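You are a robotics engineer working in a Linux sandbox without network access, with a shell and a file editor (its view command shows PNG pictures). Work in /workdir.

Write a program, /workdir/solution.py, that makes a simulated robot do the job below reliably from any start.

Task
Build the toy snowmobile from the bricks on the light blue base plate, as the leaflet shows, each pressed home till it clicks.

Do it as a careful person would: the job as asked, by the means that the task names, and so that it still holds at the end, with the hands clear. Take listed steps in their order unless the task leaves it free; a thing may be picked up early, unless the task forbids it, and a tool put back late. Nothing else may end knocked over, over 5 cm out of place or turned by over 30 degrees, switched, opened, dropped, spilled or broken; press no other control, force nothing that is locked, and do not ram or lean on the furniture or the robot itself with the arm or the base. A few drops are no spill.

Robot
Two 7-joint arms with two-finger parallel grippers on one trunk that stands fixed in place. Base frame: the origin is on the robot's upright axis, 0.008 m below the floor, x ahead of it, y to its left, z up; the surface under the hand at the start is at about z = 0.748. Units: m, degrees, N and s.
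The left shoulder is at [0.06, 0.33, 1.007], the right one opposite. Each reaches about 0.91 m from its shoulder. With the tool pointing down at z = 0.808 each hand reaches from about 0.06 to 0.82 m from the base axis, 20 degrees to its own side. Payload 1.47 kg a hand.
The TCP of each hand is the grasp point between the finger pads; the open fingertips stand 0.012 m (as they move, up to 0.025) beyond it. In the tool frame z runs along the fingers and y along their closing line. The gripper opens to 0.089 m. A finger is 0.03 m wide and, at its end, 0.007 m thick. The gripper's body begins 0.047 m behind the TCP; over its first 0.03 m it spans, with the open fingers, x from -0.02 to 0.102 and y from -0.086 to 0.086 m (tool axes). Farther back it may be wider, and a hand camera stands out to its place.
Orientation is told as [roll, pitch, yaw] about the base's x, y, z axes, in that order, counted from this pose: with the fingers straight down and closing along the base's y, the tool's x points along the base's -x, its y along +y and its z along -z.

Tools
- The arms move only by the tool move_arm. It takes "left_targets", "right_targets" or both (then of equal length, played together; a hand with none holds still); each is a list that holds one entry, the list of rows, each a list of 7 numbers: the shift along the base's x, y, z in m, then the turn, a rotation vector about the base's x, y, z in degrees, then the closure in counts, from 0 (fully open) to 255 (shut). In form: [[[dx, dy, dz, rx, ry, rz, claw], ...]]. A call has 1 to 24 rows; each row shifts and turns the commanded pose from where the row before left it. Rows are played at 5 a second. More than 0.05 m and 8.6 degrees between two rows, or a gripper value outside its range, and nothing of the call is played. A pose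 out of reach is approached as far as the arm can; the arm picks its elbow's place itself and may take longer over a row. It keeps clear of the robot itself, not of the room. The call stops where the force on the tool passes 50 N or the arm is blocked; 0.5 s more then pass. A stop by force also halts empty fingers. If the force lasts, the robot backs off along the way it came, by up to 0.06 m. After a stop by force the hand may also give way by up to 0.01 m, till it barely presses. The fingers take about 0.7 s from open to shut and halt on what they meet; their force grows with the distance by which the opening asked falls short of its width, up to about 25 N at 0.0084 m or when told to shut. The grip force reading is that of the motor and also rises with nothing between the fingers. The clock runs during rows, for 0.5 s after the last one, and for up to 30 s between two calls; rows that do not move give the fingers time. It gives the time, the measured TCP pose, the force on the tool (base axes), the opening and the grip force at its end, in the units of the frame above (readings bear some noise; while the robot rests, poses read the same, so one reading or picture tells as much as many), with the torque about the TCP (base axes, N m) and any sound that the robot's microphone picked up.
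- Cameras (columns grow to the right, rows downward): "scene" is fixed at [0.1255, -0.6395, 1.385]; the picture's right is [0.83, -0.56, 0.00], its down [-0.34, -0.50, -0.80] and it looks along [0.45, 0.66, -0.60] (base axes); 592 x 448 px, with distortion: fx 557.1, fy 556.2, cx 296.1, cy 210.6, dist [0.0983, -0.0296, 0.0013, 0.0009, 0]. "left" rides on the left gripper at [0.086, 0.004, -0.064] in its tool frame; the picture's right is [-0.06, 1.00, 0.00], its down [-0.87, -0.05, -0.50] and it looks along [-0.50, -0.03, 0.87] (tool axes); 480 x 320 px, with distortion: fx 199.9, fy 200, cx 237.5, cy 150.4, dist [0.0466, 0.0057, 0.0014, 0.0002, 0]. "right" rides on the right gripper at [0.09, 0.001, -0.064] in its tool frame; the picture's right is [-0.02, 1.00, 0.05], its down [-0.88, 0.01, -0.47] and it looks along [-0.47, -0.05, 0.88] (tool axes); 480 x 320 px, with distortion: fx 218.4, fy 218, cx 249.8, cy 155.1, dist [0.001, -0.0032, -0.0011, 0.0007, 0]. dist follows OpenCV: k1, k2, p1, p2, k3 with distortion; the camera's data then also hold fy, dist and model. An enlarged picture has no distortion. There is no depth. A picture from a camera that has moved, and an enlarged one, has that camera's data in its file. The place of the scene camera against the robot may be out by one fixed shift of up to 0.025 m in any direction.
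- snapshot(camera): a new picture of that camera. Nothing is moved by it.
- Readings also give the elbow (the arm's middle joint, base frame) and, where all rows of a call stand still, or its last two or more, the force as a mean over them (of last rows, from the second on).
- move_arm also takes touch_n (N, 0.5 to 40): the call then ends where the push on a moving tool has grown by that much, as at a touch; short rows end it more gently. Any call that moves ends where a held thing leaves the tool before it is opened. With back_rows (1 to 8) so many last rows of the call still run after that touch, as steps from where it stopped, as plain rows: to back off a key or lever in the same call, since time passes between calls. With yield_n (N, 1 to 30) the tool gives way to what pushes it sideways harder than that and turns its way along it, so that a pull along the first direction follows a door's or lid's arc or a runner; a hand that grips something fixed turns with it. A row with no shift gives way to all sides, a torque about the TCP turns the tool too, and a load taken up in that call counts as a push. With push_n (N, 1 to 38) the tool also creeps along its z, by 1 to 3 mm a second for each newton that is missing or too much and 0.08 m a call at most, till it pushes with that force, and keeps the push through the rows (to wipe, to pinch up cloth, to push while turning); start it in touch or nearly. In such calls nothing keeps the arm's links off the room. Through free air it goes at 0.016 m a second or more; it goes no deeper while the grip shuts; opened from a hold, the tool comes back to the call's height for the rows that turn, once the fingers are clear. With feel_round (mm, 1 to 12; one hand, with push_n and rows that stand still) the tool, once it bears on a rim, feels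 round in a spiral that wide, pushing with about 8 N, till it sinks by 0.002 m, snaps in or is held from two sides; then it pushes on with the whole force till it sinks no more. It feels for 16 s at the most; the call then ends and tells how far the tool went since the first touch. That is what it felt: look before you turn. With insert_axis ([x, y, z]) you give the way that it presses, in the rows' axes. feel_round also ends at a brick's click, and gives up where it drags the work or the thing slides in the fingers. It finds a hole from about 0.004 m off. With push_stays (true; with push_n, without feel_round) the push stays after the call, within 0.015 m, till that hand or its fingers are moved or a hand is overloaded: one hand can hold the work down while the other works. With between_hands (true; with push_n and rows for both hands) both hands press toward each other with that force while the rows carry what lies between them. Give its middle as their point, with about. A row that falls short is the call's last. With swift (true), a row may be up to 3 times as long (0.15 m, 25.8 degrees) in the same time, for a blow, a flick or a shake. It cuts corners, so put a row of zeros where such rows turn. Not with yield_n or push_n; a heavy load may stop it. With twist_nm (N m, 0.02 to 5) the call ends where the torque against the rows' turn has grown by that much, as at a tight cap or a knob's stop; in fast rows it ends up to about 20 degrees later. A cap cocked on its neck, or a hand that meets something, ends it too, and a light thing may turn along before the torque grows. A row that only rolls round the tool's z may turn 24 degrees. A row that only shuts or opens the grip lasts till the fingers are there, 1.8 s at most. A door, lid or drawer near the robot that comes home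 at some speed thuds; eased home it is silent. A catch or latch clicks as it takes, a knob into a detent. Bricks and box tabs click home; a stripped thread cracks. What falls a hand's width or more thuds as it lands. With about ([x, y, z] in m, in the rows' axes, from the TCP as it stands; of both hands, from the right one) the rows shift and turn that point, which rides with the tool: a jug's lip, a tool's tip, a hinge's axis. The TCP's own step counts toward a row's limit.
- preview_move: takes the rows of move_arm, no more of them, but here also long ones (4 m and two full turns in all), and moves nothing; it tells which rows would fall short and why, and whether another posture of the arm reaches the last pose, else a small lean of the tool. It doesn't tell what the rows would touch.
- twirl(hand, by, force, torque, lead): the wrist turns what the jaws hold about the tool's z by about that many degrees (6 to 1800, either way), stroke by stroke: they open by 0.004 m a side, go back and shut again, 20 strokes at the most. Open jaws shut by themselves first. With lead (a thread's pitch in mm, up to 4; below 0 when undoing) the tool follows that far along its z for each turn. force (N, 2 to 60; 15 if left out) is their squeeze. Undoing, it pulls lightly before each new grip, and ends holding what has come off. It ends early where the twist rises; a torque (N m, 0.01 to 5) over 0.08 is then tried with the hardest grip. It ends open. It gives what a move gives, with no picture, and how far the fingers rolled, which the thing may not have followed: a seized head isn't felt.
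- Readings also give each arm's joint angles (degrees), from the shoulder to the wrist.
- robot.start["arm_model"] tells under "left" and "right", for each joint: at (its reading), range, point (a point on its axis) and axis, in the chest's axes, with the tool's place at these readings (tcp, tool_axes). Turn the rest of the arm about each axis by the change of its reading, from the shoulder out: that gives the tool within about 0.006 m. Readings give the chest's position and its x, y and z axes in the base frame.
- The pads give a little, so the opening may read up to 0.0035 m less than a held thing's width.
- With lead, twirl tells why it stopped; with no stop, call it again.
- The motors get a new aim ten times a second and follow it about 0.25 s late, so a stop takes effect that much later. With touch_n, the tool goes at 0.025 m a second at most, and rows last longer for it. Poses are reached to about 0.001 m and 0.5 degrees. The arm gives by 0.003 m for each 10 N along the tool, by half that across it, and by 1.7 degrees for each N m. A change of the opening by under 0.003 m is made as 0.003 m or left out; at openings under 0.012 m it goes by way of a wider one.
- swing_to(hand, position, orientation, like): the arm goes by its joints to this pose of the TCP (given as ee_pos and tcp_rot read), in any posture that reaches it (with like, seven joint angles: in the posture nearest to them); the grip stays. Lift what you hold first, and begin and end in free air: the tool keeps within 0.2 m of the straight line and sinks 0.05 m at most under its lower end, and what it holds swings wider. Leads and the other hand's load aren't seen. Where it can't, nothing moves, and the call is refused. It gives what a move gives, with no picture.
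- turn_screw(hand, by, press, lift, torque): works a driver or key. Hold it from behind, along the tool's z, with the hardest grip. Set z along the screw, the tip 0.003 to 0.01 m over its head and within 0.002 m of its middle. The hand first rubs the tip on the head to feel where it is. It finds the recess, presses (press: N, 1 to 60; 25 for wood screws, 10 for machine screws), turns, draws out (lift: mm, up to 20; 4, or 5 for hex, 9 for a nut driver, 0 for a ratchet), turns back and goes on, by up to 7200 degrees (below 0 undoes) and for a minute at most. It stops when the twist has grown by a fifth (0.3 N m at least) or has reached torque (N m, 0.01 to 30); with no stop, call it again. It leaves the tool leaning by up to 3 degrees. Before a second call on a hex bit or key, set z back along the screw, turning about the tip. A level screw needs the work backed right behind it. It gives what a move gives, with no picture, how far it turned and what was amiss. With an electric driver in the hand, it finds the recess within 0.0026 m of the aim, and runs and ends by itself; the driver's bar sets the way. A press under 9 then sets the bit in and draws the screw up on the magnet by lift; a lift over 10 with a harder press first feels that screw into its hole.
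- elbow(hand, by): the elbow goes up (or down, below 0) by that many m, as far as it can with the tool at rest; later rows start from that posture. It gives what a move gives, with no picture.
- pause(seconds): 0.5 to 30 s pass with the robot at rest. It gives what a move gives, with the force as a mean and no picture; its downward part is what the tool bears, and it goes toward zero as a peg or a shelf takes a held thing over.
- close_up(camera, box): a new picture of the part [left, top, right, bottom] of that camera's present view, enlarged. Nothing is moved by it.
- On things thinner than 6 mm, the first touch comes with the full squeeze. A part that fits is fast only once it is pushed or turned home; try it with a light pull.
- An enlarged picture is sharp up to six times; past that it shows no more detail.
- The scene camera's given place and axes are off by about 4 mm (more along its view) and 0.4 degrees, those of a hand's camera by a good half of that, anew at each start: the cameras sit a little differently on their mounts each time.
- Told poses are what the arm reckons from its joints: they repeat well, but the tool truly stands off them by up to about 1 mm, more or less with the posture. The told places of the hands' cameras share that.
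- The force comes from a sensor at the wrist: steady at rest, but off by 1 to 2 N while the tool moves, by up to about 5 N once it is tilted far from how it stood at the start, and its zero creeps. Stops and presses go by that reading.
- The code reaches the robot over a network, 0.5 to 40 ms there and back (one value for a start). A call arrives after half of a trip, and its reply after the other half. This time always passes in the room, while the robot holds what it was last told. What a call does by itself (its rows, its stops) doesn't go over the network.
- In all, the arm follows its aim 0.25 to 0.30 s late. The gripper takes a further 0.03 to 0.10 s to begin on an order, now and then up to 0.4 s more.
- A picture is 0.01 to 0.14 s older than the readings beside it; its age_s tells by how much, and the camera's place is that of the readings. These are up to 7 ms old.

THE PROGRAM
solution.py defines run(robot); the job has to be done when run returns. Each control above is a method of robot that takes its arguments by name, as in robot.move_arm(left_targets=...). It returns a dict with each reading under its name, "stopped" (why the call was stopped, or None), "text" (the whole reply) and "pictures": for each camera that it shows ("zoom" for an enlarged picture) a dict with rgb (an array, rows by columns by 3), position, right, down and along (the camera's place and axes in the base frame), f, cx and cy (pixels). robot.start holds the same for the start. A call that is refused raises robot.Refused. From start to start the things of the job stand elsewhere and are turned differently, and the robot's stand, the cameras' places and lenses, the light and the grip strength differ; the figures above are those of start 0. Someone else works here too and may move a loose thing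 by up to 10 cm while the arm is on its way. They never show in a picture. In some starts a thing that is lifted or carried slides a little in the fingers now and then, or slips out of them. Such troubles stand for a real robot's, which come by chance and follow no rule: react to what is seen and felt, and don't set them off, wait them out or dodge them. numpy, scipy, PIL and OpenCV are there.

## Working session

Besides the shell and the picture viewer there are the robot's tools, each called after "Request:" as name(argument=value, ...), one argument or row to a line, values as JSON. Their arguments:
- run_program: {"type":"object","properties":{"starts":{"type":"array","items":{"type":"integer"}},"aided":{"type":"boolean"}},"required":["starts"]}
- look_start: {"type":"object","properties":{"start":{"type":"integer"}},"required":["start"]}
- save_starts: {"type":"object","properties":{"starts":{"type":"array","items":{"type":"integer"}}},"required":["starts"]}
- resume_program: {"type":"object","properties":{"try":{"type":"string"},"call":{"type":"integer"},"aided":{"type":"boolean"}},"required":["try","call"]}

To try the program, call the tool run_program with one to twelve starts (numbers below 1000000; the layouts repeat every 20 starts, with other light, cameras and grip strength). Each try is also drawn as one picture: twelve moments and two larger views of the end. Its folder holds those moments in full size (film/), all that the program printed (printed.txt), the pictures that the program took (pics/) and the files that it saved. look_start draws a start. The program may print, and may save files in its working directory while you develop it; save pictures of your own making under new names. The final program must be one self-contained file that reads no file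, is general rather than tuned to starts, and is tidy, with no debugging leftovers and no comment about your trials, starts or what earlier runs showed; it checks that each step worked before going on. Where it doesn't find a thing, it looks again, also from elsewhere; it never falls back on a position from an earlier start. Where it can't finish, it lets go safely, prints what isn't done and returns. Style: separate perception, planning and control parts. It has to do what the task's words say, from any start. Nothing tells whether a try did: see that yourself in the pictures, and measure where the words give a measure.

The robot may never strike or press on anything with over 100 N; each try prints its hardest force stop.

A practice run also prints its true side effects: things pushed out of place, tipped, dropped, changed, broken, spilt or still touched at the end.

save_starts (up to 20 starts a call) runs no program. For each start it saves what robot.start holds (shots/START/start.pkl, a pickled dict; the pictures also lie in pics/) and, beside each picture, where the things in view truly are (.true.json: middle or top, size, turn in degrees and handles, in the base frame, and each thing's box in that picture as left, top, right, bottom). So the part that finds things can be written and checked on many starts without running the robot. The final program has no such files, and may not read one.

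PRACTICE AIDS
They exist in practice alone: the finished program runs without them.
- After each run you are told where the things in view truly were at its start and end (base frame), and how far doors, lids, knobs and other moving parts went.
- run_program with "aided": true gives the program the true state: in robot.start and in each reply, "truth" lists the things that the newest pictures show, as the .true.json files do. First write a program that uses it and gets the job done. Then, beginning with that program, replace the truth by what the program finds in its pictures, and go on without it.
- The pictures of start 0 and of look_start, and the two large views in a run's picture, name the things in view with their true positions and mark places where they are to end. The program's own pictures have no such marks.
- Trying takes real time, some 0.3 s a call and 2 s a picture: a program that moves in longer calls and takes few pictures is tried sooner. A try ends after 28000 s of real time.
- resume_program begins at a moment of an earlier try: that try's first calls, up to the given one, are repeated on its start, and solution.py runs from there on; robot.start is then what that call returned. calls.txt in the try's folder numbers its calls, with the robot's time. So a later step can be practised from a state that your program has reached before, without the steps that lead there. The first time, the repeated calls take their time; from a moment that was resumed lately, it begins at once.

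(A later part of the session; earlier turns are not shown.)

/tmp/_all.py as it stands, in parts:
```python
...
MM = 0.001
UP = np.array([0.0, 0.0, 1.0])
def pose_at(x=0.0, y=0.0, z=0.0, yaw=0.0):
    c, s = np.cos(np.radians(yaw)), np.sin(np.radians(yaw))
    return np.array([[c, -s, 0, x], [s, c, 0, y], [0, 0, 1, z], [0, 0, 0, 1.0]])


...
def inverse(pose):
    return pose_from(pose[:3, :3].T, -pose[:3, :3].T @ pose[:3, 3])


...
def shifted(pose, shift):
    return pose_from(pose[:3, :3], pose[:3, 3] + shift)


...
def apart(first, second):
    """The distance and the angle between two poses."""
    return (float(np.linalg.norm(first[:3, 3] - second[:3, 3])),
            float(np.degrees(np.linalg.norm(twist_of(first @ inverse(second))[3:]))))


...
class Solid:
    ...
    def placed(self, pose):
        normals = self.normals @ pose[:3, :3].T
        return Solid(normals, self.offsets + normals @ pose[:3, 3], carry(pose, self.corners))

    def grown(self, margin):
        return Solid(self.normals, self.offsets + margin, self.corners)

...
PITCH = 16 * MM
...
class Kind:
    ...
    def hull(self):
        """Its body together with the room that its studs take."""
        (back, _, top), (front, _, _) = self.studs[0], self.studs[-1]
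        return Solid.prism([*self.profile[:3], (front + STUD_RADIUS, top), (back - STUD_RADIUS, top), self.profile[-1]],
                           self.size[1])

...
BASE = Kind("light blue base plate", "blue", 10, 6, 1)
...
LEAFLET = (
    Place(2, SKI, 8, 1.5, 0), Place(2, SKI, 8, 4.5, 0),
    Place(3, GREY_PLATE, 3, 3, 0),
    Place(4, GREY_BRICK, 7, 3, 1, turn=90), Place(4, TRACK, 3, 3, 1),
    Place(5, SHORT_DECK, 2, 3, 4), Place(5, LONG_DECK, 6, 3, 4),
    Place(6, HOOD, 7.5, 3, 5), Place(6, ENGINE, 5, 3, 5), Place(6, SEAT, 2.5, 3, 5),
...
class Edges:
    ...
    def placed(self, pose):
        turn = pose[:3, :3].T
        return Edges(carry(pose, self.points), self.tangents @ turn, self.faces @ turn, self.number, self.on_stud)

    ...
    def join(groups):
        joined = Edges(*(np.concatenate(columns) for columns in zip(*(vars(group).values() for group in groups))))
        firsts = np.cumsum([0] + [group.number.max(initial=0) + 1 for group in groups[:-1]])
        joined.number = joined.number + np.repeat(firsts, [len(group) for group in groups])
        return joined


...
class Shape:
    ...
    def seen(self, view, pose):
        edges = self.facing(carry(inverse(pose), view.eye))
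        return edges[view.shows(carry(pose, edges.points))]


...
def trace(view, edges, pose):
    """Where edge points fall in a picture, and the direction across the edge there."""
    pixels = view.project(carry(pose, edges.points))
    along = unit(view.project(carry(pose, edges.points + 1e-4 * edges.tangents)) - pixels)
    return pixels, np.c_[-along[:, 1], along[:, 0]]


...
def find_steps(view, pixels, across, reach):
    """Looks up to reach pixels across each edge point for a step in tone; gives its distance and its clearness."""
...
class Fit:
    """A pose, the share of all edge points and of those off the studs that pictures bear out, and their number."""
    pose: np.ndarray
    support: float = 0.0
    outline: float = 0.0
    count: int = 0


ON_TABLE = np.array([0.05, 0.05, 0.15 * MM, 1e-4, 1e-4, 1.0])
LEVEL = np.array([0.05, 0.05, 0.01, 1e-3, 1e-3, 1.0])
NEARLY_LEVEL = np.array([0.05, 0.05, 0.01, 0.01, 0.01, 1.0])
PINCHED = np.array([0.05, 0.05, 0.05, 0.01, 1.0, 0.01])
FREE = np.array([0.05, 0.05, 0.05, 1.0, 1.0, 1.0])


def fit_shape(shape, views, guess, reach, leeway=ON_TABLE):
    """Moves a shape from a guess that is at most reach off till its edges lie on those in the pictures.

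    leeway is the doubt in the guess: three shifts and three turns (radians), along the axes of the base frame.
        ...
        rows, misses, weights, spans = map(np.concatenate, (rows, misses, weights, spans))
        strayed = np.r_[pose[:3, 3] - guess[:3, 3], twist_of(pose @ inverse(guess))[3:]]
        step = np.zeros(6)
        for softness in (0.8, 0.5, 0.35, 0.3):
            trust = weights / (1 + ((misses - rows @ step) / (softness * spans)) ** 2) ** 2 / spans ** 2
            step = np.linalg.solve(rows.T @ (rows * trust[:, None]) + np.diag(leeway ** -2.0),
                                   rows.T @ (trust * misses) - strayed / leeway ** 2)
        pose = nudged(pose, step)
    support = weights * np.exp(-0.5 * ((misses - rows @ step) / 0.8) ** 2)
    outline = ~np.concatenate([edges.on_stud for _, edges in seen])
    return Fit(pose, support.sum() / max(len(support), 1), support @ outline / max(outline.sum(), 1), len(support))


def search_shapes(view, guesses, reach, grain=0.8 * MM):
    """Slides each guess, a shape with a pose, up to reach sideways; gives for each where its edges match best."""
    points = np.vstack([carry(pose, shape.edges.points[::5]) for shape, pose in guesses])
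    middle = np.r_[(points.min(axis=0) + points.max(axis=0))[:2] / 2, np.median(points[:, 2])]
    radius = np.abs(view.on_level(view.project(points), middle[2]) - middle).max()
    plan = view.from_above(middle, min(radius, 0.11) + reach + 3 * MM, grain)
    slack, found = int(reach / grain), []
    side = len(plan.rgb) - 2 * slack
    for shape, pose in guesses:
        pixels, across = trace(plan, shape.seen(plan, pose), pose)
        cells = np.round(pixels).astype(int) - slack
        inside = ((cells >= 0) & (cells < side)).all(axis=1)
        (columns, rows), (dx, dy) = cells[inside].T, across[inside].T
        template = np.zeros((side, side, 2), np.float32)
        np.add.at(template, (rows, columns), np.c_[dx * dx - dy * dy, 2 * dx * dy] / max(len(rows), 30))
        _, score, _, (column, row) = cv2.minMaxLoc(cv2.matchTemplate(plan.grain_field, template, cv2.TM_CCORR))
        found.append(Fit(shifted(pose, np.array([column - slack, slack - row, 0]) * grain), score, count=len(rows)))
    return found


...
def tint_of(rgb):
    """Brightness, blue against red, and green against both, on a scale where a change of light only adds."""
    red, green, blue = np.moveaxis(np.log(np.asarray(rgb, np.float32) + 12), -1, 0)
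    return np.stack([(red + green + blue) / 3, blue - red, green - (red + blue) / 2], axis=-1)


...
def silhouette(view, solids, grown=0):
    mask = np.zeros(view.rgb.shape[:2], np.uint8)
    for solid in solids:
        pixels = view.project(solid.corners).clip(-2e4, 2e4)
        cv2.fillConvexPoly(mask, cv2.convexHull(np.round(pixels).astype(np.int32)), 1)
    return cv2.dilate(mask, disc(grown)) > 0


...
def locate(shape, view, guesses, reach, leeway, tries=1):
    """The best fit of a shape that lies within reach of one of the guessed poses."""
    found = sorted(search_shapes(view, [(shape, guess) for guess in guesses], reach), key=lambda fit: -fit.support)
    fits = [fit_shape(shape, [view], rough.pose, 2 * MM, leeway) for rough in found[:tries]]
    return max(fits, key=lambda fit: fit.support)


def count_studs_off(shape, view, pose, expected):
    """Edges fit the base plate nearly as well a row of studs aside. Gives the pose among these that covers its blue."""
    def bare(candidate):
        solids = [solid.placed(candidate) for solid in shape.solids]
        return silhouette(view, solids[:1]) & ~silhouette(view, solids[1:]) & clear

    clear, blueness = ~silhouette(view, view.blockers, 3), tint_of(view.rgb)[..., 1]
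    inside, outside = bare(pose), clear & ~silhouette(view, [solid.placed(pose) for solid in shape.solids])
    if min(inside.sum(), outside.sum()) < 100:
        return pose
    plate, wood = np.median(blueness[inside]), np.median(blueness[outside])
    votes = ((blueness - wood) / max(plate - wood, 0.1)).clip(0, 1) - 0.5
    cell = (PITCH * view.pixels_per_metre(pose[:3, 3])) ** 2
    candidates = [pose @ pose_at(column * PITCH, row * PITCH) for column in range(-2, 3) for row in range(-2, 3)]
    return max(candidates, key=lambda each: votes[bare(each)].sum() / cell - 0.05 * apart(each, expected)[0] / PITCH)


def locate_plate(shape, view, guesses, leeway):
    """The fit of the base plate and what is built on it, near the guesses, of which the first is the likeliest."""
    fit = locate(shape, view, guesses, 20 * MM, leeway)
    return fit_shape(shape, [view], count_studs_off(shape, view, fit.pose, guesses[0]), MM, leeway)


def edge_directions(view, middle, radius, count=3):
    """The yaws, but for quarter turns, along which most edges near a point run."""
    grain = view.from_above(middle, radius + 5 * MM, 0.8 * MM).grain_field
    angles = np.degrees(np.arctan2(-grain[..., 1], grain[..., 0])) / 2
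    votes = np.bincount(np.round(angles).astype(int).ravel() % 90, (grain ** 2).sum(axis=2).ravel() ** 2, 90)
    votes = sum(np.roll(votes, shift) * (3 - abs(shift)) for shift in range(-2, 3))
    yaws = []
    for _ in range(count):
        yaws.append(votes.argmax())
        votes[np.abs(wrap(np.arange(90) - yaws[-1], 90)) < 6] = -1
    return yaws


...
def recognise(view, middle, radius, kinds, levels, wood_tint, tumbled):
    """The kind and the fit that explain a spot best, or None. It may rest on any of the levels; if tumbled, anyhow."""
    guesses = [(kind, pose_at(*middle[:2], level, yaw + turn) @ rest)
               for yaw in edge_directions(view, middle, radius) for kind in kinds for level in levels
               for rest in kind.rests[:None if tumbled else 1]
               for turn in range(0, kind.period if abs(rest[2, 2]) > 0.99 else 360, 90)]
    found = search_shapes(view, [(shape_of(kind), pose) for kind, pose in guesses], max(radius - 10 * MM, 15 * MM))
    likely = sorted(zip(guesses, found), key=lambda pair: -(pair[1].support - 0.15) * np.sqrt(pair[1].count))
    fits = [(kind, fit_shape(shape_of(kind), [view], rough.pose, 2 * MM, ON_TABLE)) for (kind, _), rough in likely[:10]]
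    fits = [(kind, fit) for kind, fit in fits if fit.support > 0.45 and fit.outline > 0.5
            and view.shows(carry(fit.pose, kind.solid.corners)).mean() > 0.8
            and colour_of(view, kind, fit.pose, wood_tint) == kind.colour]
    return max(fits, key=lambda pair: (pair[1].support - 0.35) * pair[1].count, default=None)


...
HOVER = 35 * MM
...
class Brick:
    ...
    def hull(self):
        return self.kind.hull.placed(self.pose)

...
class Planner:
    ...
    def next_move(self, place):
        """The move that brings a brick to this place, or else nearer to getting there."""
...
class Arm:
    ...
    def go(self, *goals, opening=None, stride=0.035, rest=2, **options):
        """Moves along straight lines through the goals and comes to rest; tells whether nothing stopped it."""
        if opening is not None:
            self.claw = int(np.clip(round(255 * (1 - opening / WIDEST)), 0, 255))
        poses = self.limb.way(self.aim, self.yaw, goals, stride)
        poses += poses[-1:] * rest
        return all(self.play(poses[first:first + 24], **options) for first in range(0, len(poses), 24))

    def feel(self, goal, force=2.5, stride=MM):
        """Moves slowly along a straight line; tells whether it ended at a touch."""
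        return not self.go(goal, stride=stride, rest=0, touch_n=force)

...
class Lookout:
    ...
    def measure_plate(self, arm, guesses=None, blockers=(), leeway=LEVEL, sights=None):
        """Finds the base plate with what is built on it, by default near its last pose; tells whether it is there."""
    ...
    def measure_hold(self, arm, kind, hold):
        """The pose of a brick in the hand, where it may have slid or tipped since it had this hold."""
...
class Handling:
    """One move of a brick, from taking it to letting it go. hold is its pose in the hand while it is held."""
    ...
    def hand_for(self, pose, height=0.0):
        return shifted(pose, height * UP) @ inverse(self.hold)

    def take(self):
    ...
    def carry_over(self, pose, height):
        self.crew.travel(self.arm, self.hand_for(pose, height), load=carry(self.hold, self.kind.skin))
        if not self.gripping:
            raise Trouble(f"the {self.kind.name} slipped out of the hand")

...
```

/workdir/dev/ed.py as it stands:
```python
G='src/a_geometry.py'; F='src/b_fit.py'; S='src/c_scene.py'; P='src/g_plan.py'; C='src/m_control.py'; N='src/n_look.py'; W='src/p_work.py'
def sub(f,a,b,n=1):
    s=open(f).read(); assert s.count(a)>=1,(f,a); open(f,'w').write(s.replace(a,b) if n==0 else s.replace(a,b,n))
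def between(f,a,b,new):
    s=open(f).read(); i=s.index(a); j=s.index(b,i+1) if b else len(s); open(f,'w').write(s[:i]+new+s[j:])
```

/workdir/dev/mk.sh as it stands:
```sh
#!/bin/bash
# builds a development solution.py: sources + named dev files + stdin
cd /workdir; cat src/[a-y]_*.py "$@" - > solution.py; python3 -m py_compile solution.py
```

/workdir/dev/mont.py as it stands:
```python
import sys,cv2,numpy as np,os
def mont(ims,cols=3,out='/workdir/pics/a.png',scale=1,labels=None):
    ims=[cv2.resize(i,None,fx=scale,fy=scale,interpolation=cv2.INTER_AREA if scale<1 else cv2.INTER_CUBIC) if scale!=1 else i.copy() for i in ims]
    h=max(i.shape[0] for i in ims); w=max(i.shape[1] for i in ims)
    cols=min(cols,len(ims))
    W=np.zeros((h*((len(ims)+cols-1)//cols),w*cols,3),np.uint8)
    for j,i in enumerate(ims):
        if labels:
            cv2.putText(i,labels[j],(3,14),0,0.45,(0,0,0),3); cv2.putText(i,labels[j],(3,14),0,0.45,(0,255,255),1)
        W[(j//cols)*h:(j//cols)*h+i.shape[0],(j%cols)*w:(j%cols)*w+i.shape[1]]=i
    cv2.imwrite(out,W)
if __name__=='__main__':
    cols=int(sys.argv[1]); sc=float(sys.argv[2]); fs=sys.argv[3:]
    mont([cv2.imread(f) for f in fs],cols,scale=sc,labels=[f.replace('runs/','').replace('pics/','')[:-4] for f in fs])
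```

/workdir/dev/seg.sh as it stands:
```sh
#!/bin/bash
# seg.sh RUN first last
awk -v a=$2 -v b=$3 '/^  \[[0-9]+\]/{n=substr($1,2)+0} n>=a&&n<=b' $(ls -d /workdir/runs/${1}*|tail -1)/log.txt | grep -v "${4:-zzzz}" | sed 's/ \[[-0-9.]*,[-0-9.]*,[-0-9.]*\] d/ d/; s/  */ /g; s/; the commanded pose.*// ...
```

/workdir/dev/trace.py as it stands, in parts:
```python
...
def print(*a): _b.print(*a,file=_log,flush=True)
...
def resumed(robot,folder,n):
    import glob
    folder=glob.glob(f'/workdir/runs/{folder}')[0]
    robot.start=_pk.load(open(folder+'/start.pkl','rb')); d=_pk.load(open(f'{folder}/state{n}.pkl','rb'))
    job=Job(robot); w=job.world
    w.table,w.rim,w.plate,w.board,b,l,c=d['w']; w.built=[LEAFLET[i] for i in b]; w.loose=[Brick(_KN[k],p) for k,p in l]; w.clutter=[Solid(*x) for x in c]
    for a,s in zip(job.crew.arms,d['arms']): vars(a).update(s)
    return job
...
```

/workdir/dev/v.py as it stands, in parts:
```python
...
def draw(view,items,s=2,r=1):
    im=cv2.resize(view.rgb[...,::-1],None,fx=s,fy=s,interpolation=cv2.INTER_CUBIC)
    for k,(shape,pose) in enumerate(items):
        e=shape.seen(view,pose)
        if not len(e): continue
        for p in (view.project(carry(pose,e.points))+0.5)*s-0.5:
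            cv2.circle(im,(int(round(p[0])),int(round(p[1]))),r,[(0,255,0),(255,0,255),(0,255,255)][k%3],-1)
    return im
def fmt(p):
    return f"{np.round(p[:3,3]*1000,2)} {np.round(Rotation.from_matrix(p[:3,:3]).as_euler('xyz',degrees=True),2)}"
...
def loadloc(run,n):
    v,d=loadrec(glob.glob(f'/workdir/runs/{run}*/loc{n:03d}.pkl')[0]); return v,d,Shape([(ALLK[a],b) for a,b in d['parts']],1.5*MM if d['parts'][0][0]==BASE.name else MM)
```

```bash
cd /workdir && cat > dev/presses.py <<'E'
import re,sys,glob
for d in sorted(glob.glob(f'/workdir/runs/{sys.argv[1]}*')):
    print('##',d.split('/')[-1]); out=''; seq=[]
    for l in open(d+'/log.txt'):
        m=re.match(r'  \[(\d+)\] (.) \[([^\]]*)\] \S+ d\[[^\]]*\] F\[([^\]]*)\] w(\S+) (.*)',l)
        if m:
            z=float(m[3].split()[2]); F=float(m[4].split(',')[2]); h=re.search(r"heard: ([^']*)",m[6])
            if 'touch_n' in m[6]:
                out+=''.join(f' ({n}:{h})' for n,_,_,h in seq if h); seq=[]
            seq.append((m[1],z,F,(h[1].replace('click','C').replace(',','') if h else '')+('!' if 'left the tool' in m[6] else '')))
        elif l.startswith('PRESS'):
            out+=f" {l.split()[1]}@{seq[0][0]}{seq[0][3]}["+' '.join(f'{F:.0f}:{seq[0][1]-z:.1f}{h}' for n,z,F,h in seq[1:])+']'; seq=[]
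        elif l.startswith('====='):
            out+=''.join(f' ({n}:{h})' for n,_,_,h in seq if h); seq=[]
            out+='\n'+re.sub(r' final.*','',l[6:]).strip()+':'
        elif l.startswith('   off'):
            v=[float(x) for x in re.findall(r'-?\d+\.\d*',l)]; out+=f' <{v[0]:.1f} {v[1]:.1f} {v[2]:.1f}|{v[5]:.1f}>'
        elif l.startswith(('Step','Stop')): out+=' '+l.strip()
    print(out)
E
python3 dev/presses.py 016
```

```text
## 016_start20

black 1x4 plate R: <-0.2 -0.7 3.4|-0.1> <-0.6 -0.7 3.8|-0.4> top@85[3:1.1 11:1.9 14:4.4C 21:4.5 28:4.5 36:4.6 41:4.6 2:4.3] <0.1 0.1 -0.1|-0.0>
black 1x4 plate L: <-0.2 -0.1 3.4|-0.5> <0.6 0.1 3.4|-0.0> top@119[4:0.0 9:3.0 16:3.3C 24:3.4 31:3.4 38:3.5 42:3.5 1:3.2] <0.3 0.1 -0.1|0.0>
grey 2x4 plate L: <0.1 -0.4 3.5|-0.1> grip@145[5:0.2 10:0.4 16:0.5 20:0.7 21:2.5 26:2.5 0:2.5] <-0.1 -0.1 1.1|-0.1> top@159[4:0.0 12:0.1 20:0.8 27:1.3C 34:1.3 41:1.3 45:1.3 0:1.0] <-0.1 -0.1 0.2|-0.1>
grey 2x4 brick R: <-0.5 -0.1 3.2|0.3> grip@184[3:0.4 9:0.7 10:3.5C 16:3.5 21:3.6 23:3.7 -0:3.8] <0.2 0.1 -0.1|0.0> top@198[5:0.1 12:0.1 20:0.1 27:0.2 36:0.2 41:0.2 46:0.2 0:0.0] <0.2 0.1 -0.1|0.0>
black 2x4 brick R: <-0.0 -0.3 3.8|0.5> grip@222[4:-0.1 11:-0.1 15:0.0 19:0.0 25:0.1 29:0.2 -0:0.2] <0.1 -1.0 3.5|0.1> top@236[4:0.0 12:0.1 21:0.2 27:0.2 34:0.2 41:0.2 47:0.3 0:0.1] <0.0 -1.3 3.5|-0.2>
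red 2x2 plate R: <0.6 0.3 6.6|0.5> grip@261[4:1.2 9:1.6 10:4.2 14:4.7 17:5.7 21:5.9 1:6.0] <-1.3 -0.1 1.5|-0.1> top@275[4:0.1 11:0.2 20:0.6 25:1.4C 32:1.6 38:2.1C 44:2.2 3:1.6] <-0.2 0.0 -0.1|-0.1>
red 2x6 plate L: <0.1 0.4 3.6|-0.1> <-0.0 0.0 3.6|0.0> top@308[5:0.2 11:0.4 20:0.7 22:3.7C 30:3.7 36:3.7 40:3.7 -0:3.6] <-0.0 -0.1 0.0|0.0>
red 2x3 slope L: <0.2 0.4 3.6|-0.3> grip@333[3:0.3 9:0.5 15:0.8 16:3.5C 19:3.7 24:3.8 1:3.8] <0.4 0.2 0.1|0.1> top@347[5:-0.1 12:0.0 21:0.0 28:0.1 37:0.2 42:0.3 47:0.3 0:-0.2] <0.3 0.2 0.1|0.1>
red 2x2 brick R: <0.6 0.7 3.8|0.5> grip@372[4:0.1 11:0.0 15:0.3 21:0.4 25:0.4 30:0.5 0:0.3] <-0.1 -1.8 3.7|0.3> top@386[5:0.2 13:0.3 20:0.4 28:0.5 34:0.5 41:0.6 45:0.6 3:0.2] <0.9 -2.9 3.7|-0.1>
black 2x3 brick R: <0.4 -0.4 3.8|0.4> grip@410[3:1.1 9:1.1 14:1.5 16:4.2C 19:4.2 24:4.2 0:4.2] <0.7 0.2 -0.7|-0.5> top@424[4:0.1 12:0.1 21:0.2 27:0.2 35:0.2 41:0.3 47:0.3 1:0.0] <0.7 0.2 -0.8|-0.5>
green 2x2 brick R: <-0.6 1.1 3.7|0.3> grip@448[2:1.5 8:1.6 9:4.1C 13:4.1 21:4.1 27:4.2 1:4.4] <0.6 0.2 -0.8|-0.6> top@462[4:-0.2 12:-0.1 19:-0.1 26:0.0 35:0.0 41:0.1 46:0.1 0:-0.4] <0.8 0.2 -1.1|-0.6>
white 2x2 slope L: grip@485[-2:-5.4 -1:-2.4 2:-0.1 8:-0.1 14:-0.1 18:-0.1 23:0.0 -0:-0.2] Step 7: the white 2x2 slope is not on its seat. Step 7: no white 2x2 slope is to be seen. Stopping: the white 2x2 slope could not be put on.
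## 016_start26

black 1x4 plate L: <0.1 0.6 3.0|-0.0> <0.1 0.2 3.4|0.1> top@81[4:0.3 11:0.8 16:3.3C 22:3.4 31:3.4 37:3.5 43:3.5 1:3.2] <0.1 0.2 0.2|0.1>
black 1x4 plate L: <0.0 0.7 3.0|-0.4> <-5.6 0.2 3.0|-0.5> top@113[5:0.2 7:2.9 17:3.2C 24:3.3 30:3.3 37:3.3 42:3.4 1:2.9] <8.6 0.2 0.5|-0.4>
grey 2x4 plate L: <-0.1 0.3 3.0|0.1> grip@138[5:0.3 11:0.3 18:0.7 21:0.8 22:2.4 27:2.4 0:2.4] <0.4 -0.2 2.0|0.1> top@152[5:0.3 11:1.4 18:1.5 25:1.6 33:1.6 39:1.7 44:1.8 3:1.3] <-0.4 -0.2 0.5|0.1>
grey 2x4 brick L: <-0.2 -0.2 4.5|-0.2> grip@177[3:0.2 9:1.7 14:2.3 18:2.5 22:2.8 25:3.9C 1:3.1] <-0.2 0.0 0.8|0.0> top@191[5:0.2 12:0.9C 20:1.1 28:1.1 35:1.1 41:1.1 47:1.2 1:1.1] <-0.1 -0.1 0.0|0.0>
black 2x4 brick L: <0.0 -0.5 3.1|-0.3> grip@216[4:0.1 10:0.5 12:3.1C 18:3.1 22:3.2 25:3.2 1:3.2] <0.5 0.1 -0.2|-0.1> top@230[5:0.0 14:0.1 22:0.1 29:0.1 37:0.1 42:0.2 50:0.2 1:0.0] <0.6 0.0 -0.4|-0.1>
red 2x2 plate R: <-0.2 0.4 3.0|-0.0> grip@256[4:0.0 10:0.1pop 15:0.3 19:1.6 21:2.5 24:3.2 -0:3.2] <-2.4 2.1 1.0|-0.7> top@270[3:0.6 10:1.4 17:2.9 23:3.4C 30:3.4 38:3.4 43:3.5 2:2.7] <-1.6 -0.1 -1.6|0.5>
red 2x6 plate R: <0.3 0.7 6.2|0.1> <-5.4 -0.7 5.1|0.4> top@302[3:0.2 10:0.6 18:0.9 26:1.2 33:1.2 39:1.3 45:1.3 0:0.8] <-4.8 -0.5 5.0|0.5>
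red 2x3 slope R: grip@325[-1:-5.1 -1:-1.7 4:0.1 9:0.2 14:0.3 18:0.5 22:0.6 0:0.5] <0.5 3.1 8.2|0.0> top@340[4:-0.1 12:0.0 21:0.3 29:0.4 35:0.4 42:0.7 46:0.7 2:0.1] <0.3 4.2 8.1|-1.4>
red 2x2 brick L: grip@363[-0:-5.4 0:-2.2 3:0.0 10:-0.1 14:-0.1 19:0.1 24:0.2 1:0.1] <0.8 2.6 8.9|-1.0> top@378[5:0.1 13:0.3 20:0.5 28:0.6 36:0.8 43:0.9 47:0.9 3:0.1] <3.1 4.0 9.4|-1.0>
black 2x3 brick L: grip@400[-0:-5.0 -0:-1.8 3:0.0 11:0.0 15:0.1 19:0.2 24:0.4 0:0.1] Step 6: the black 2x3 brick is not on its seat. Step 6: no black 2x3 brick is to be seen. Stopping: the black 2x3 brick could not be put on.
```

```bash
cd /workdir && grep -A1 '^loc#[0-9]* [0-9]* \[[45]' runs/016_start26/log.txt | grep -B1 plate | grep -v '^--' | sed -n '25,46p' | sed 's/  */ /g'; grep state runs/016_start20/log.txt | paste -sd' '
```

```text
loc#13 1 [546.01 53.21 731.76] [ -0.01 0.02 118.31] s0.87 o0.78 n1339 0.1s
 plate [546.01 53.21 731.76] [ -0.03 0.03 118.31] s0.87 o0.78 n1339 moved 0.3
loc#14 1 [546.17 52.9 732.51] [ -0.01 -0.02 118.28] s0.85 o0.83 n1915 0.1s
 plate [546.2 52.93 732.47] [ -0.02 -0.03 118.29] s0.85 o0.83 n1915 moved 0.3
loc#32 1 [537.37 66.99 732.08] [ -0.01 0. 117.8 ] s0.85 o0.87 n1286 0.1s
 plate [544.83 52.83 732.08] [ -0.01 0. 117.8 ] s0.90 o0.98 n1228 moved 1.4
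loc#33 1 [544.28 52.6 731.88] [ -0. 0.01 117.62] s0.90 o0.98 n1248 0.1s
 plate [544.28 52.6 731.88] [ -0.01 0.01 117.62] s0.90 o0.99 n1248 moved 0.6
loc#35 1 [543.58 53.5 732.11] [ -0.01 -0. 117.68] s0.90 o0.98 n1239 0.1s
 plate [543.58 53.5 732.11] [ -0.01 -0.01 117.68] s0.90 o0.98 n1239 moved 1.2
loc#39 2 [543.74 53.36 731.99] [ -0. -0. 117.67] s0.88 o0.82 n1348 0.1s
 plate [536.32 67.53 732. ] [ -0. -0.01 117.67] s0.80 o0.67 n1411 moved 15.8
loc#40 2 [543.71 52.44 731.95] [ -0.01 -0. 117.71] s0.88 o0.84 n1285 0.1s
 plate [543.71 52.44 731.95] [ -0.01 -0. 117.71] s0.88 o0.83 n1285 moved 16.8
loc#42 2 [543.28 54.52 732.2 ] [ -0.01 -0. 117.62] s0.89 o0.86 n1322 0.1s
 plate [543.28 54.52 732.2 ] [ -0.01 -0.01 117.62] s0.89 o0.86 n1322 moved 2.1
loc#46 3 [543.71 55.19 731.93] [ 0. -0.01 117.64] s0.80 o0.74 n1316 0.1s
 plate [528.87 83.54 731.95] [ 0. -0.01 117.63] s0.81 o0.77 n1142 moved 32.4
loc#47 3 [534.89 70.78 731.98] [ 0. -0. 117.41] s0.67 o0.63 n1599 0.1s
 plate [542.26 56.59 731.98] [ 0. -0.01 117.43] s0.75 o0.75 n1536 moved 30.1
loc#49 3 [541.94 57.8 731.87] [ -0. -0.01 117.48] s0.76 o0.76 n1354 0.1s
 plate [527.19 86.19 731.89] [ -0. -0.01 117.47] s0.76 o0.77 n1124 moved 33.2
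state 63 state 97 state 131 state 171 state 210 state 248 state 287 state 320 state 359 state 398 state 436 state 474 state 536
```

```bash
cd /workdir && cat > /tmp/t.py <<'E'
exec(open('/workdir/dev/v.py').read())
ims=[]
for n in (39,46,49):
    v,d,sh=loadloc('016_start26',n); ims.append(draw(v,[(sh,d['pose'])],1,0))
for n in (39,46,49):
    v,d,sh=loadloc('016_start26',n); b=tint_of(v.rgb)[...,1]; im=cv2.applyColorMap(np.uint8(np.clip(b*100+128,0,255)),cv2.COLORMAP_JET); im[silhouette(v,v.blockers,3)]//=3; ims.append(im)
mont(ims,3)
E
python3 /tmp/t.py
```

```text
(no output)
```

View /workdir/pics/a.png

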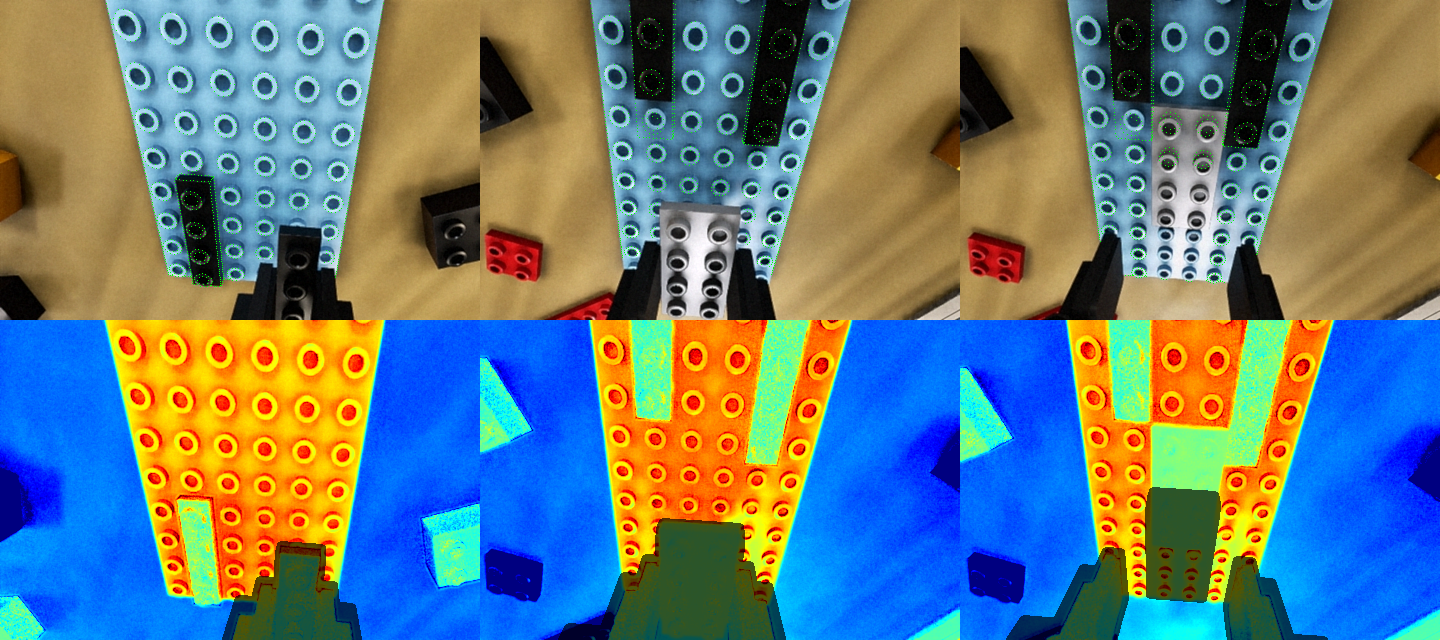

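```bash
cd /workdir && python3 - <<'E'
exec(open('dev/ed.py').read())
between(S,'def count_studs_off','def edge_directions','''def locate_plate(shape, view, guesses, leeway):
    """The fit of the base plate and what is built on it, near the guesses, of which the first is the likeliest.

    Its edges fit nearly as well some rows of studs aside, so these poses are weighed against each other.
    """
    def merit(pose):
        return weigh_shape(shape, view, pose).evidence + 8 * (apart(pose, guesses[0])[0] < PITCH / 2)

    pose = locate(shape, view, guesses, 12 * MM, leeway).pose
    for axis, span in ((1, 2), (0, 3), (1, 1)):
        pose = max((shifted(pose, count * PITCH * pose[:3, axis]) for count in range(-span, span + 1)), key=merit)
    return fit_shape(shape, [view], pose, MM, leeway)


''')
sub(S,'key=lambda pair: (pair[1].support - 0.35) * pair[1].count, default','key=lambda pair: pair[1].evidence, default')
sub(F,'''    count: int = 0

''','''    count: int = 0

    @staticmethod
    def of(pose, misses, clearness, on_stud):
        support = clearness * np.exp(-0.5 * (misses / 0.8) ** 2)
        return Fit(pose, support.mean(), support[~on_stud].sum() / max((~on_stud).sum(), 1), len(support))

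    @property
    def evidence(self):
        """How many more points are borne out than chance would have."""
        return (self.support - 0.35) * self.count

''')
between(F,'    support = weights * np.exp(','def search_shapes','''    return Fit.of(pose, misses - rows @ step, weights, np.concatenate([edges.on_stud for _, edges in seen]))


def weigh_shape(shape, view, pose):
    """How well a picture bears out a shape in just this pose."""
    edges = shape.seen(view, pose)
    if len(edges) < 10:
        return Fit(pose)
    return Fit.of(pose, *find_steps(view, *trace(view, edges, pose), 1.5), edges.on_stud)


''')
E
cat > /tmp/t.py <<'E'
exec(open('/workdir/dev/v.py').read())
for run,last in (('016_start20',100),('016_start26',40),('015_start26',40)):
  out=[]
  for f in sorted(glob.glob(f'/workdir/runs/{run}/loc*.pkl')):
    n=int(f[-7:-4]); v,d,sh=loadloc(run,n)
    if d['parts'][0][0]!=BASE.name or n>last: continue
    t=time.time(); f=locate_plate(sh,v,d['guesses'],d['leeway']); t=time.time()-t
    m=f.evidence-max(weigh_shape(sh,v,f.pose@pose_at(i*PITCH,j*PITCH)).evidence for i,j in ((1,0),(-1,0),(2,0),(-2,0),(0,1),(0,-1)))
    out.append(f'{n}:{len(sh.solids)} {f.pose[0,3]*1000:.0f},{f.pose[1,3]*1000:.0f} m{m:.0f}')
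  print(' | '.join(out),round(t,2))
E
python3 /tmp/t.py
cat > dev/x.py <<'E'
def run(robot):
    job=resumed(robot,'016_start20',210); w=job.world; place=LEAFLET[4]
    move=job.planner.next_move(place); h=Handling(job.crew,job.lookout,job.planner,move); h.take(); arm=h.arm
    in_model = inverse(w.plate) @ move.goal
    h.carry_over(move.goal, HOVER)
    def look():
        h.hold = job.lookout.measure_hold(arm, h.kind, h.hold)
        job.lookout.measure_plate(arm, blockers=[h.kind.hull.placed(h.carried).grown(MM)])
        return w.plate @ in_model
    seat=look()
    arm.go(h.hand_for(seat,6*MM),stride=0.01); seat=look()
    for name,offs in (('y',[(0,o,0) for o in np.arange(-2,2.1,0.33)]),('x',[(o,0,0) for o in np.arange(-2,2.1,0.33)]),('yaw',[(0,0,o) for o in (-2,-1,0,1,2)])):
        for o in offs:
            s=seat@pose_at(o[0]*MM,o[1]*MM,0,o[2])
            arm.go(h.hand_for(s,6*MM),stride=2*MM,rest=0)
            arm.feel(h.hand_for(s,2*MM),1.5,0.4*MM)
            print('PROBE',name,np.round(o,2),fmt(inverse(seat)@h.carried))
            arm.go(shifted(arm.aim,2*MM*UP),rest=0)
        s2=look(); print('PROBE seat moved',fmt(inverse(seat)@s2)); seat=s2
E
dev/mk.sh dev/trace.py dev/x.py </dev/null; sed -n '209,213p' runs/016_start20/calls.txt
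```

```text
1:1 504,-60 m167 | 2:1 546,-35 m22 | 3:1 769,-98 m-14 | 4:1 509,-62 m211 | 5:1 508,-62 m191 | 6:1 509,-63 m168 | 7:1 510,-63 m216 | 8:1 509,-62 m51 | 9:1 506,-62 m183 | 10:1 509,-58 m218 | 11:1 513,-62 m146 | 12:1 509,-65 m216 | 13:1 510,-62 m65 | 14:1 510,-62 m167 | 34:1 510,-62 m33 | 35:1 510,-62 m46 | 37:1 510,-60 m39 | 41:2 510,-60 m59 | 42:2 511,-60 m66 | 44:2 511,-59 m69 | 48:3 511,-59 m43 | 49:3 511,-58 m94 | 51:3 510,-57 m95 | 55:4 510,-56 m299 | 56:4 509,-56 m281 | 58:4 509,-55 m283 | 62:5 509,-55 m217 | 63:5 509,-55 m211 | 65:5 509,-55 m222 | 69:6 509,-55 m194 | 70:6 506,-55 m218 | 72:6 506,-54 m242 | 76:7 506,-55 m233 | 77:7 506,-54 m276 | 79:7 506,-54 m274 | 83:8 506,-54 m177 | 84:8 506,-52 m181 | 86:8 506,-51 m252 | 90:9 505,-50 m227 | 91:9 504,-50 m311 | 93:9 504,-49 m360 | 97:10 504,-50 m161 | 98:10 502,-52 m265 | 100:10 502,-52 m332 0.45
1:1 544,53 m191 | 2:1 542,54 m234 | 3:1 544,52 m170 | 4:1 542,54 m237 | 5:1 545,49 m198 | 6:1 549,53 m198 | 7:1 544,57 m149 | 8:1 545,53 m50 | 9:1 545,52 m205 | 10:1 545,54 m177 | 11:1 547,54 m234 | 12:1 547,52 m211 | 13:1 546,53 m52 | 14:1 546,53 m186 | 32:1 545,53 m32 | 33:1 544,53 m44 | 35:1 544,53 m38 | 39:2 544,53 m78 | 40:2 544,52 m101 0.27
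1:1 544,53 m190 | 2:1 542,54 m243 | 3:1 544,52 m172 | 4:1 542,53 m235 | 5:1 544,49 m197 | 6:1 548,53 m195 | 7:1 544,57 m154 | 8:1 545,53 m46 | 9:1 545,52 m204 | 10:1 545,54 m176 | 11:1 547,54 m234 | 12:1 547,52 m211 | 13:1 546,53 m49 | 14:1 546,53 m199 | 30:1 545,53 m31 | 31:1 545,53 m55 | 33:1 545,54 m197 0.29
209 307.2 s close_up
210 307.4 s close_up
211 310.3 s move_arm
212 310.3 s close_up
213 311.2 s move_arm
```

Request:
resume_program(
  try="016_start20",
  call=210,
)

```text
start 20: the program ran to its end; ended at 456 s after 110 calls; force stops 0; side effects: sled is still touched; picture: runs/017_start20/film.png
truly, at the start (base frame, m): light blue base plate middle [0.51, -0.061, 0.753], turned 173.0 degrees; black one-by-four building plate middle [0.419, 0.22, 0.753], turned 109.0 degrees; black one-by-four building plate middle [0.529, -0.244, 0.753], turned 109.0 degrees; grey two-by-four building plate middle [0.454, 0.316, 0.753], turned 106.0 degrees; black two-by-four brick middle [0.587, -0.258, 0.759], turned 84.0 degrees; grey two-by-four brick middle [0.663, -0.294, 0.759], turned -34.0 degrees; red two-by-six building plate middle [0.652, 0.303, 0.753], turned 104.0 degrees; red two-by-two building plate middle [0.413, -0.243, 0.753], turned 55.0 degrees; black two-by-three brick middle [0.42, -0.308, 0.759], turned 162.0 degrees; red two-by-two brick middle [0.647, -0.002, 0.759], turned 92.0 degrees; red two-by-three sloped brick middle [0.572, 0.243, 0.759], turned 163.0 degrees; white two-by-two sloped brick middle [0.644, 0.135, 0.759], turned 100.0 degrees; green two-by-two brick middle [0.519, 0.037, 0.759], turned 118.0 degrees; yellow two-by-two brick middle [0.52, 0.104, 0.759], turned -88.0 degrees; leaflet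 middle [0.834, 0.003, 0.88], turned -101.0 degrees
truly, at the end (base frame, m): light blue base plate middle [0.506, -0.057, 0.753], turned 174.0 degrees; black one-by-four building plate middle [0.455, -0.076, 0.759], turned -6.0 degrees; black one-by-four building plate middle [0.46, -0.028, 0.759], turned 174.0 degrees; grey two-by-four building plate middle [0.537, -0.06, 0.759], turned -6.0 degrees; black two-by-four brick middle [0.536, -0.059, 0.779], turned 176.0 degrees; grey two-by-four brick middle [0.474, -0.053, 0.772], turned 84.0 degrees; red two-by-six building plate middle [0.652, 0.303, 0.753], turned 104.0 degrees; red two-by-two building plate middle [0.413, -0.243, 0.753], turned 55.0 degrees; black two-by-three brick middle [0.42, -0.308, 0.759], turned 162.0 degrees; red two-by-two brick middle [0.647, -0.002, 0.759], turned 92.0 degrees; red two-by-three sloped brick middle [0.572, 0.243, 0.759], turned 163.0 degrees; white two-by-two sloped brick middle [0.644, 0.135, 0.759], turned 100.0 degrees; green two-by-two brick middle [0.519, 0.037, 0.759], turned 118.0 degrees; yellow two-by-two brick middle [0.52, 0.104, 0.759], turned -88.0 degrees; leaflet middle [0.834, 0.003, 0.88], turned -101.0 degrees
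```

```bash
cd /workdir && grep 'PROBE\|heard' runs/017_start20/log.txt | sed 's/  */ /g; s/PROBE //'; grep '^loc\|plate' runs/017_start20/log.txt | sed 's/  */ /g' | grep -v '^loc#[0-9]* 5'; grep -A1 'loc#2 ' runs/016_start20/log.txt
```

```text
y [ 0. -2. 0.] [ 0.25 -2.66 3.76] [0.09 0.41 0.59]
y [ 0. -1.67 0. ] [ 0.03 -1.78 3.86] [0.09 0.41 0.59]
y [ 0. -1.34 0. ] [-0.16 -1.8 3.76] [0.09 0.41 0.59]
y [ 0. -1.01 0. ] [ 0.15 -1.87 3.76] [0.09 0.41 0.59]
y [ 0. -0.68 0. ] [-0.28 -0.91 3.66] [0.09 0.41 0.59]
y [ 0. -0.35 0. ] [-0.08 -0.89 3.56] [0.09 0.41 0.59]
y [ 0. -0.02 0. ] [-0.09 -0.79 3.76] [0.09 0.41 0.59]
y [0. 0.31 0. ] [-0.58 -0.14 3.16] [0.09 0.41 0.49]
y [0. 0.64 0. ] [ 0.23 -0.14 3.05] [0.09 0.41 0.59]
y [0. 0.97 0. ] [0.1 0.04 3.05] [0.09 0.41 0.59]
y [0. 1.3 0. ] [-0.18 1.01 3.65] [0.09 0.31 0.59]
y [0. 1.63 0. ] [0.01 0.28 3.25] [-0.01 0.31 0.59]
y [0. 1.96 0. ] [0.05 1.95 3.35] [0.09 0.41 0.59]
seat moved [1.05 1.9 1.47] [-0. 0.01 0.61]
x [-2. 0. 0.] [-1.22 -0.59 2.21] [ 0.33 -0.03 0.52]
x [-1.67 0. 0. ] [-1.47 -0.61 2.11] [0.33 0.07 0.52]
x [-1.34 0. 0. ] [-0.8 -0.33 2.01] [0.33 0.07 0.52]
x [-1.01 0. 0. ] [-0.54 -0.41 1.81] [ 0.33 -0.03 0.52]
x [-0.68 0. 0. ] [-0.34 -0.38 2.21] [ 0.33 -0.03 0.52]
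x [-0.35 0. 0. ] [-0.15 -0.26 1.71] [ 0.33 -0.03 0.52]
x [-0.02 0. 0. ] [ 0.04 -0.29 1.61] [ 0.23 -0.03 0.52]
x [0.31 0. 0. ] [ 0.45 -0.29 2.21] [ 0.33 -0.03 0.52]
x [0.64 0. 0. ] [ 0.7 -0.3 1.81] [0.23 0.07 0.52]
x [0.97 0. 0. ] [ 1.16 -0.31 1.41] [ 0.33 -0.03 0.52]
x [1.3 0. 0. ] [ 1.25 -0.2 2.21] [ 0.33 -0.03 0.52]
x [1.63 0. 0. ] [ 1.36 -0.28 1.91] [ 0.33 -0.03 0.52]
x [1.96 0. 0. ] [ 1.9 -0.67 1.81] [ 0.23 -0.03 0.52]
seat moved [ 2.51 -0.19 -1.5 ] [-0.01 -0.01 0.56]
yaw [ 0 0 -2] [ 0.36 -0.66 3.62] [ 0.29 0.05 -1.36]
yaw [ 0 0 -1] [ 0.27 -0.79 3.62] [ 0.29 0.05 -0.56]
yaw [0 0 0] [ 0.18 -0.92 3.52] [0.29 0.05 0.44]
yaw [0 0 1] [-0.04 -0.77 3.32] [0.29 0.05 1.44]
yaw [0 0 2] [ 0.13 -0.57 3.62] [0.29 0.05 2.44]
seat moved [-0.09 -0.15 -0.03] [ 0.01 -0.01 0.03]
loc#1 1 [ 586.6 -257.78 747.7 ] [-0. 0. 84.07] s0.69 o0.88 n357 0.0s
loc#2 1 [ 1.25 0.34 -27.93] [ -0.06 0.21 179.82] s0.62 o0.74 n531 0.2s
 plate [509.43 -54.97 748. ] [ 0.01 -0.03 172.66] s0.83 o0.83 n1187 moved 0.6
loc#4 1 [ 1.29 0.33 -27.96] [ -0.08 0.2 179.81] s0.61 o0.77 n531 0.2s
 plate [509.27 -54.97 747.99] [ 0. -0.03 172.62] s0.79 o0.85 n987 moved 0.2
loc#6 1 [ 1.3 0.32 -27.98] [ -0.04 0.24 179.84] s0.62 o0.77 n531 0.2s
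 plate [507.95 -57.06 749.45] [ 0. -0.02 173.23] s0.79 o0.84 n981 moved 2.9
loc#8 1 [ 1.33 0.32 -28.03] [ -0.04 0.3 179.83] s0.62 o0.77 n531 0.2s
 plate [505.44 -56.89 747.95] [ -0. -0.02 173.79] s0.80 o0.83 n981 moved 2.9
loc#10 1 [ 1.29 0.32 -28.03] [ -0.02 0.31 179.84] s0.62 o0.77 n531 0.2s
 plate [505.55 -56.76 747.93] [ 0.01 -0.03 173.82] s0.80 o0.84 n1001 moved 0.2
loc#2 1 [545.57 -34.98 747.26] [ 0.16  0.13 82.66] s0.52 o0.35 n1838 0.5s
   plate [529.7  -32.96 747.26] [ 0.14  0.14 82.67] s0.50 o0.19 n1838 moved 6.8
```

```bash
cd /workdir && dev/seg.sh 016_start20 129 154 'plate \[' | cut -c1-140
```

```text
 [129] l [459.7 -77. 809.9] d[-0.4 -0. 0.5] F[-0.7,-0.3,-0.1] w49.9 
loc#44 2 [510.78 -58.68 749.1 ] [ -0. -0.01 172.84] s0.87 o0.85 n1331 0.1s
loc#45 1 [459.83 -76.61 755.39] [ -0.04 -0.08 172.85] s0.80 o0.91 n341 0.1s
 off [ 0.32 0.14 -0.11] [-0.04 -0.07 0.01] True
state 131
===== grey 2x4 plate L final=True cost 0.0 hold [ 0. 0. -26.19] [ 0. -0. 0.] from [453.33 316.09 747.91] [ 0. -0. 105.71] to [542.53 -62.67 
 [132] l [452.8 316.4 809.3] d[-0.5 0.3 0.2] F[-0.8,-0.7,-0.1] w47.3 
loc#46 1 [453.94 316.16 748.67] [ 0. -0.01 105.78] s0.89 o0.88 n339 0.0s
 [134] l [453.9 316.7 805.3] d[0. 0.5 0.4] F[-1.0,-0.5,-0.5] w47.3 
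 [135] l [454. 316.7 774.7] d[ 0.1 0.5 -0.2] F[-0.5,-0.7,-0.3] w47.3 {'touch_n': 4} 
 [136] l [453.9 315.3 775.7] d[ 0.1 -0.4 0.6] F[-0.6,0.0,0.1] w47.3 
 [137] l [454.1 315.4 775.8] d[ 0.3 -0.3 0.7] F[-0.6,0.0,0.0] w31.7 
 [138] l [498.8 -26.9 816.1] d[-0.3 0.4 -0.6] F[-0.6,-0.4,-0.2] w31.7 
 [139] l [542.4 -62.6 816.6] d[-0.1 0.1 -0.1] F[-0.9,-0.3,-0.3] w31.7 
loc#47 1 [ 0.19 -0.06 -27.57] [0.23 0.07 0.04] s0.77 o0.65 n506 0.2s
loc#48 3 [510.8 -59.07 748.78] [ -0.01 0. 172.82] s0.84 o0.80 n1263 0.1s
 [142] l [542. -62.9 817.6] d[-0.5 0.1 0. ] F[-0.4,-0.3,-0.3] w31.7 
 [143] l [542.2 -63.1 788.8] d[-0.3 -0.1 0.4] F[-0.2,-0.4,0.0] w31.7 {'touch_n': 4} 
 [144] l [542.2 -63.1 788.8] d[-0.3 -0.1 0.4] F[-0.2,-0.4,0.0] w31.7 
 [145] l [542.4 -63.4 786.4] d[-0.1 -0.4 0. ] F[-0.5,-0.5,0.2] w31.7 {'touch_n': 2} STOP 
 off [ 0.05 -0.41 3.54] [ 0.08 -0.24 -0.07] True
 [146] l [541.9 -61.9 786.2] d[-0.1 0.3 2.9] F[-1.2,1.2,4.7] w31.7 
 [147] l [542.3 -62.3 786. ] d[ 1. -1.2 7.3] F[-0.6,1.1,9.7] w31.7 
 [148] l [542.2 -62.1 785.9] d[ 1.7 -2.2 11.9] F[-0.9,0.5,16.5] w31.7 
 [149] l [542.2 -62.2 785.7] d[ 2.3 -3.2 15.6] F[0.0,-0.2,20.1] w31.7 
 [150] l [542. -62.2 783.9] d[ 2.6 -4. 16.8] F[0.8,-1.4,21.2] w31.7 
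 [151] l [542. -62.2 783.9] d[ 3.1 -4.8 19.9] F[2.1,-2.0,26.2] w31.7 
 [152] l [541.8 -62.1 783.9] d[-0.2 0.1 -0. ] F[-0.7,-0.1,0.1] w31.7 
PRESS grip False
 [153] l [541.8 -62.1 783.8] d[-0.2 0.1 -0.1] F[-0.5,-0.5,-0.6] w39.6 
 [154] l [541.7 -62.5 818.7] d[-0.3 -0.3 -0.2] F[-0.9,-0.2,-0.5] w39.6 
loc#49 3 [510.52 -58.39 748.8 ] [ -0.01 -0. 172.78] s0.86 o0.82 n1364 0.1s
loc#50 1 [542.41 -62.3 756.27] [ 0.01 -0.06 172.71] s0.87 o0.87 n542 0.1s
 off [-0.13 -0.13 1.07] [ 0.02 -0.06 -0.07] True
```

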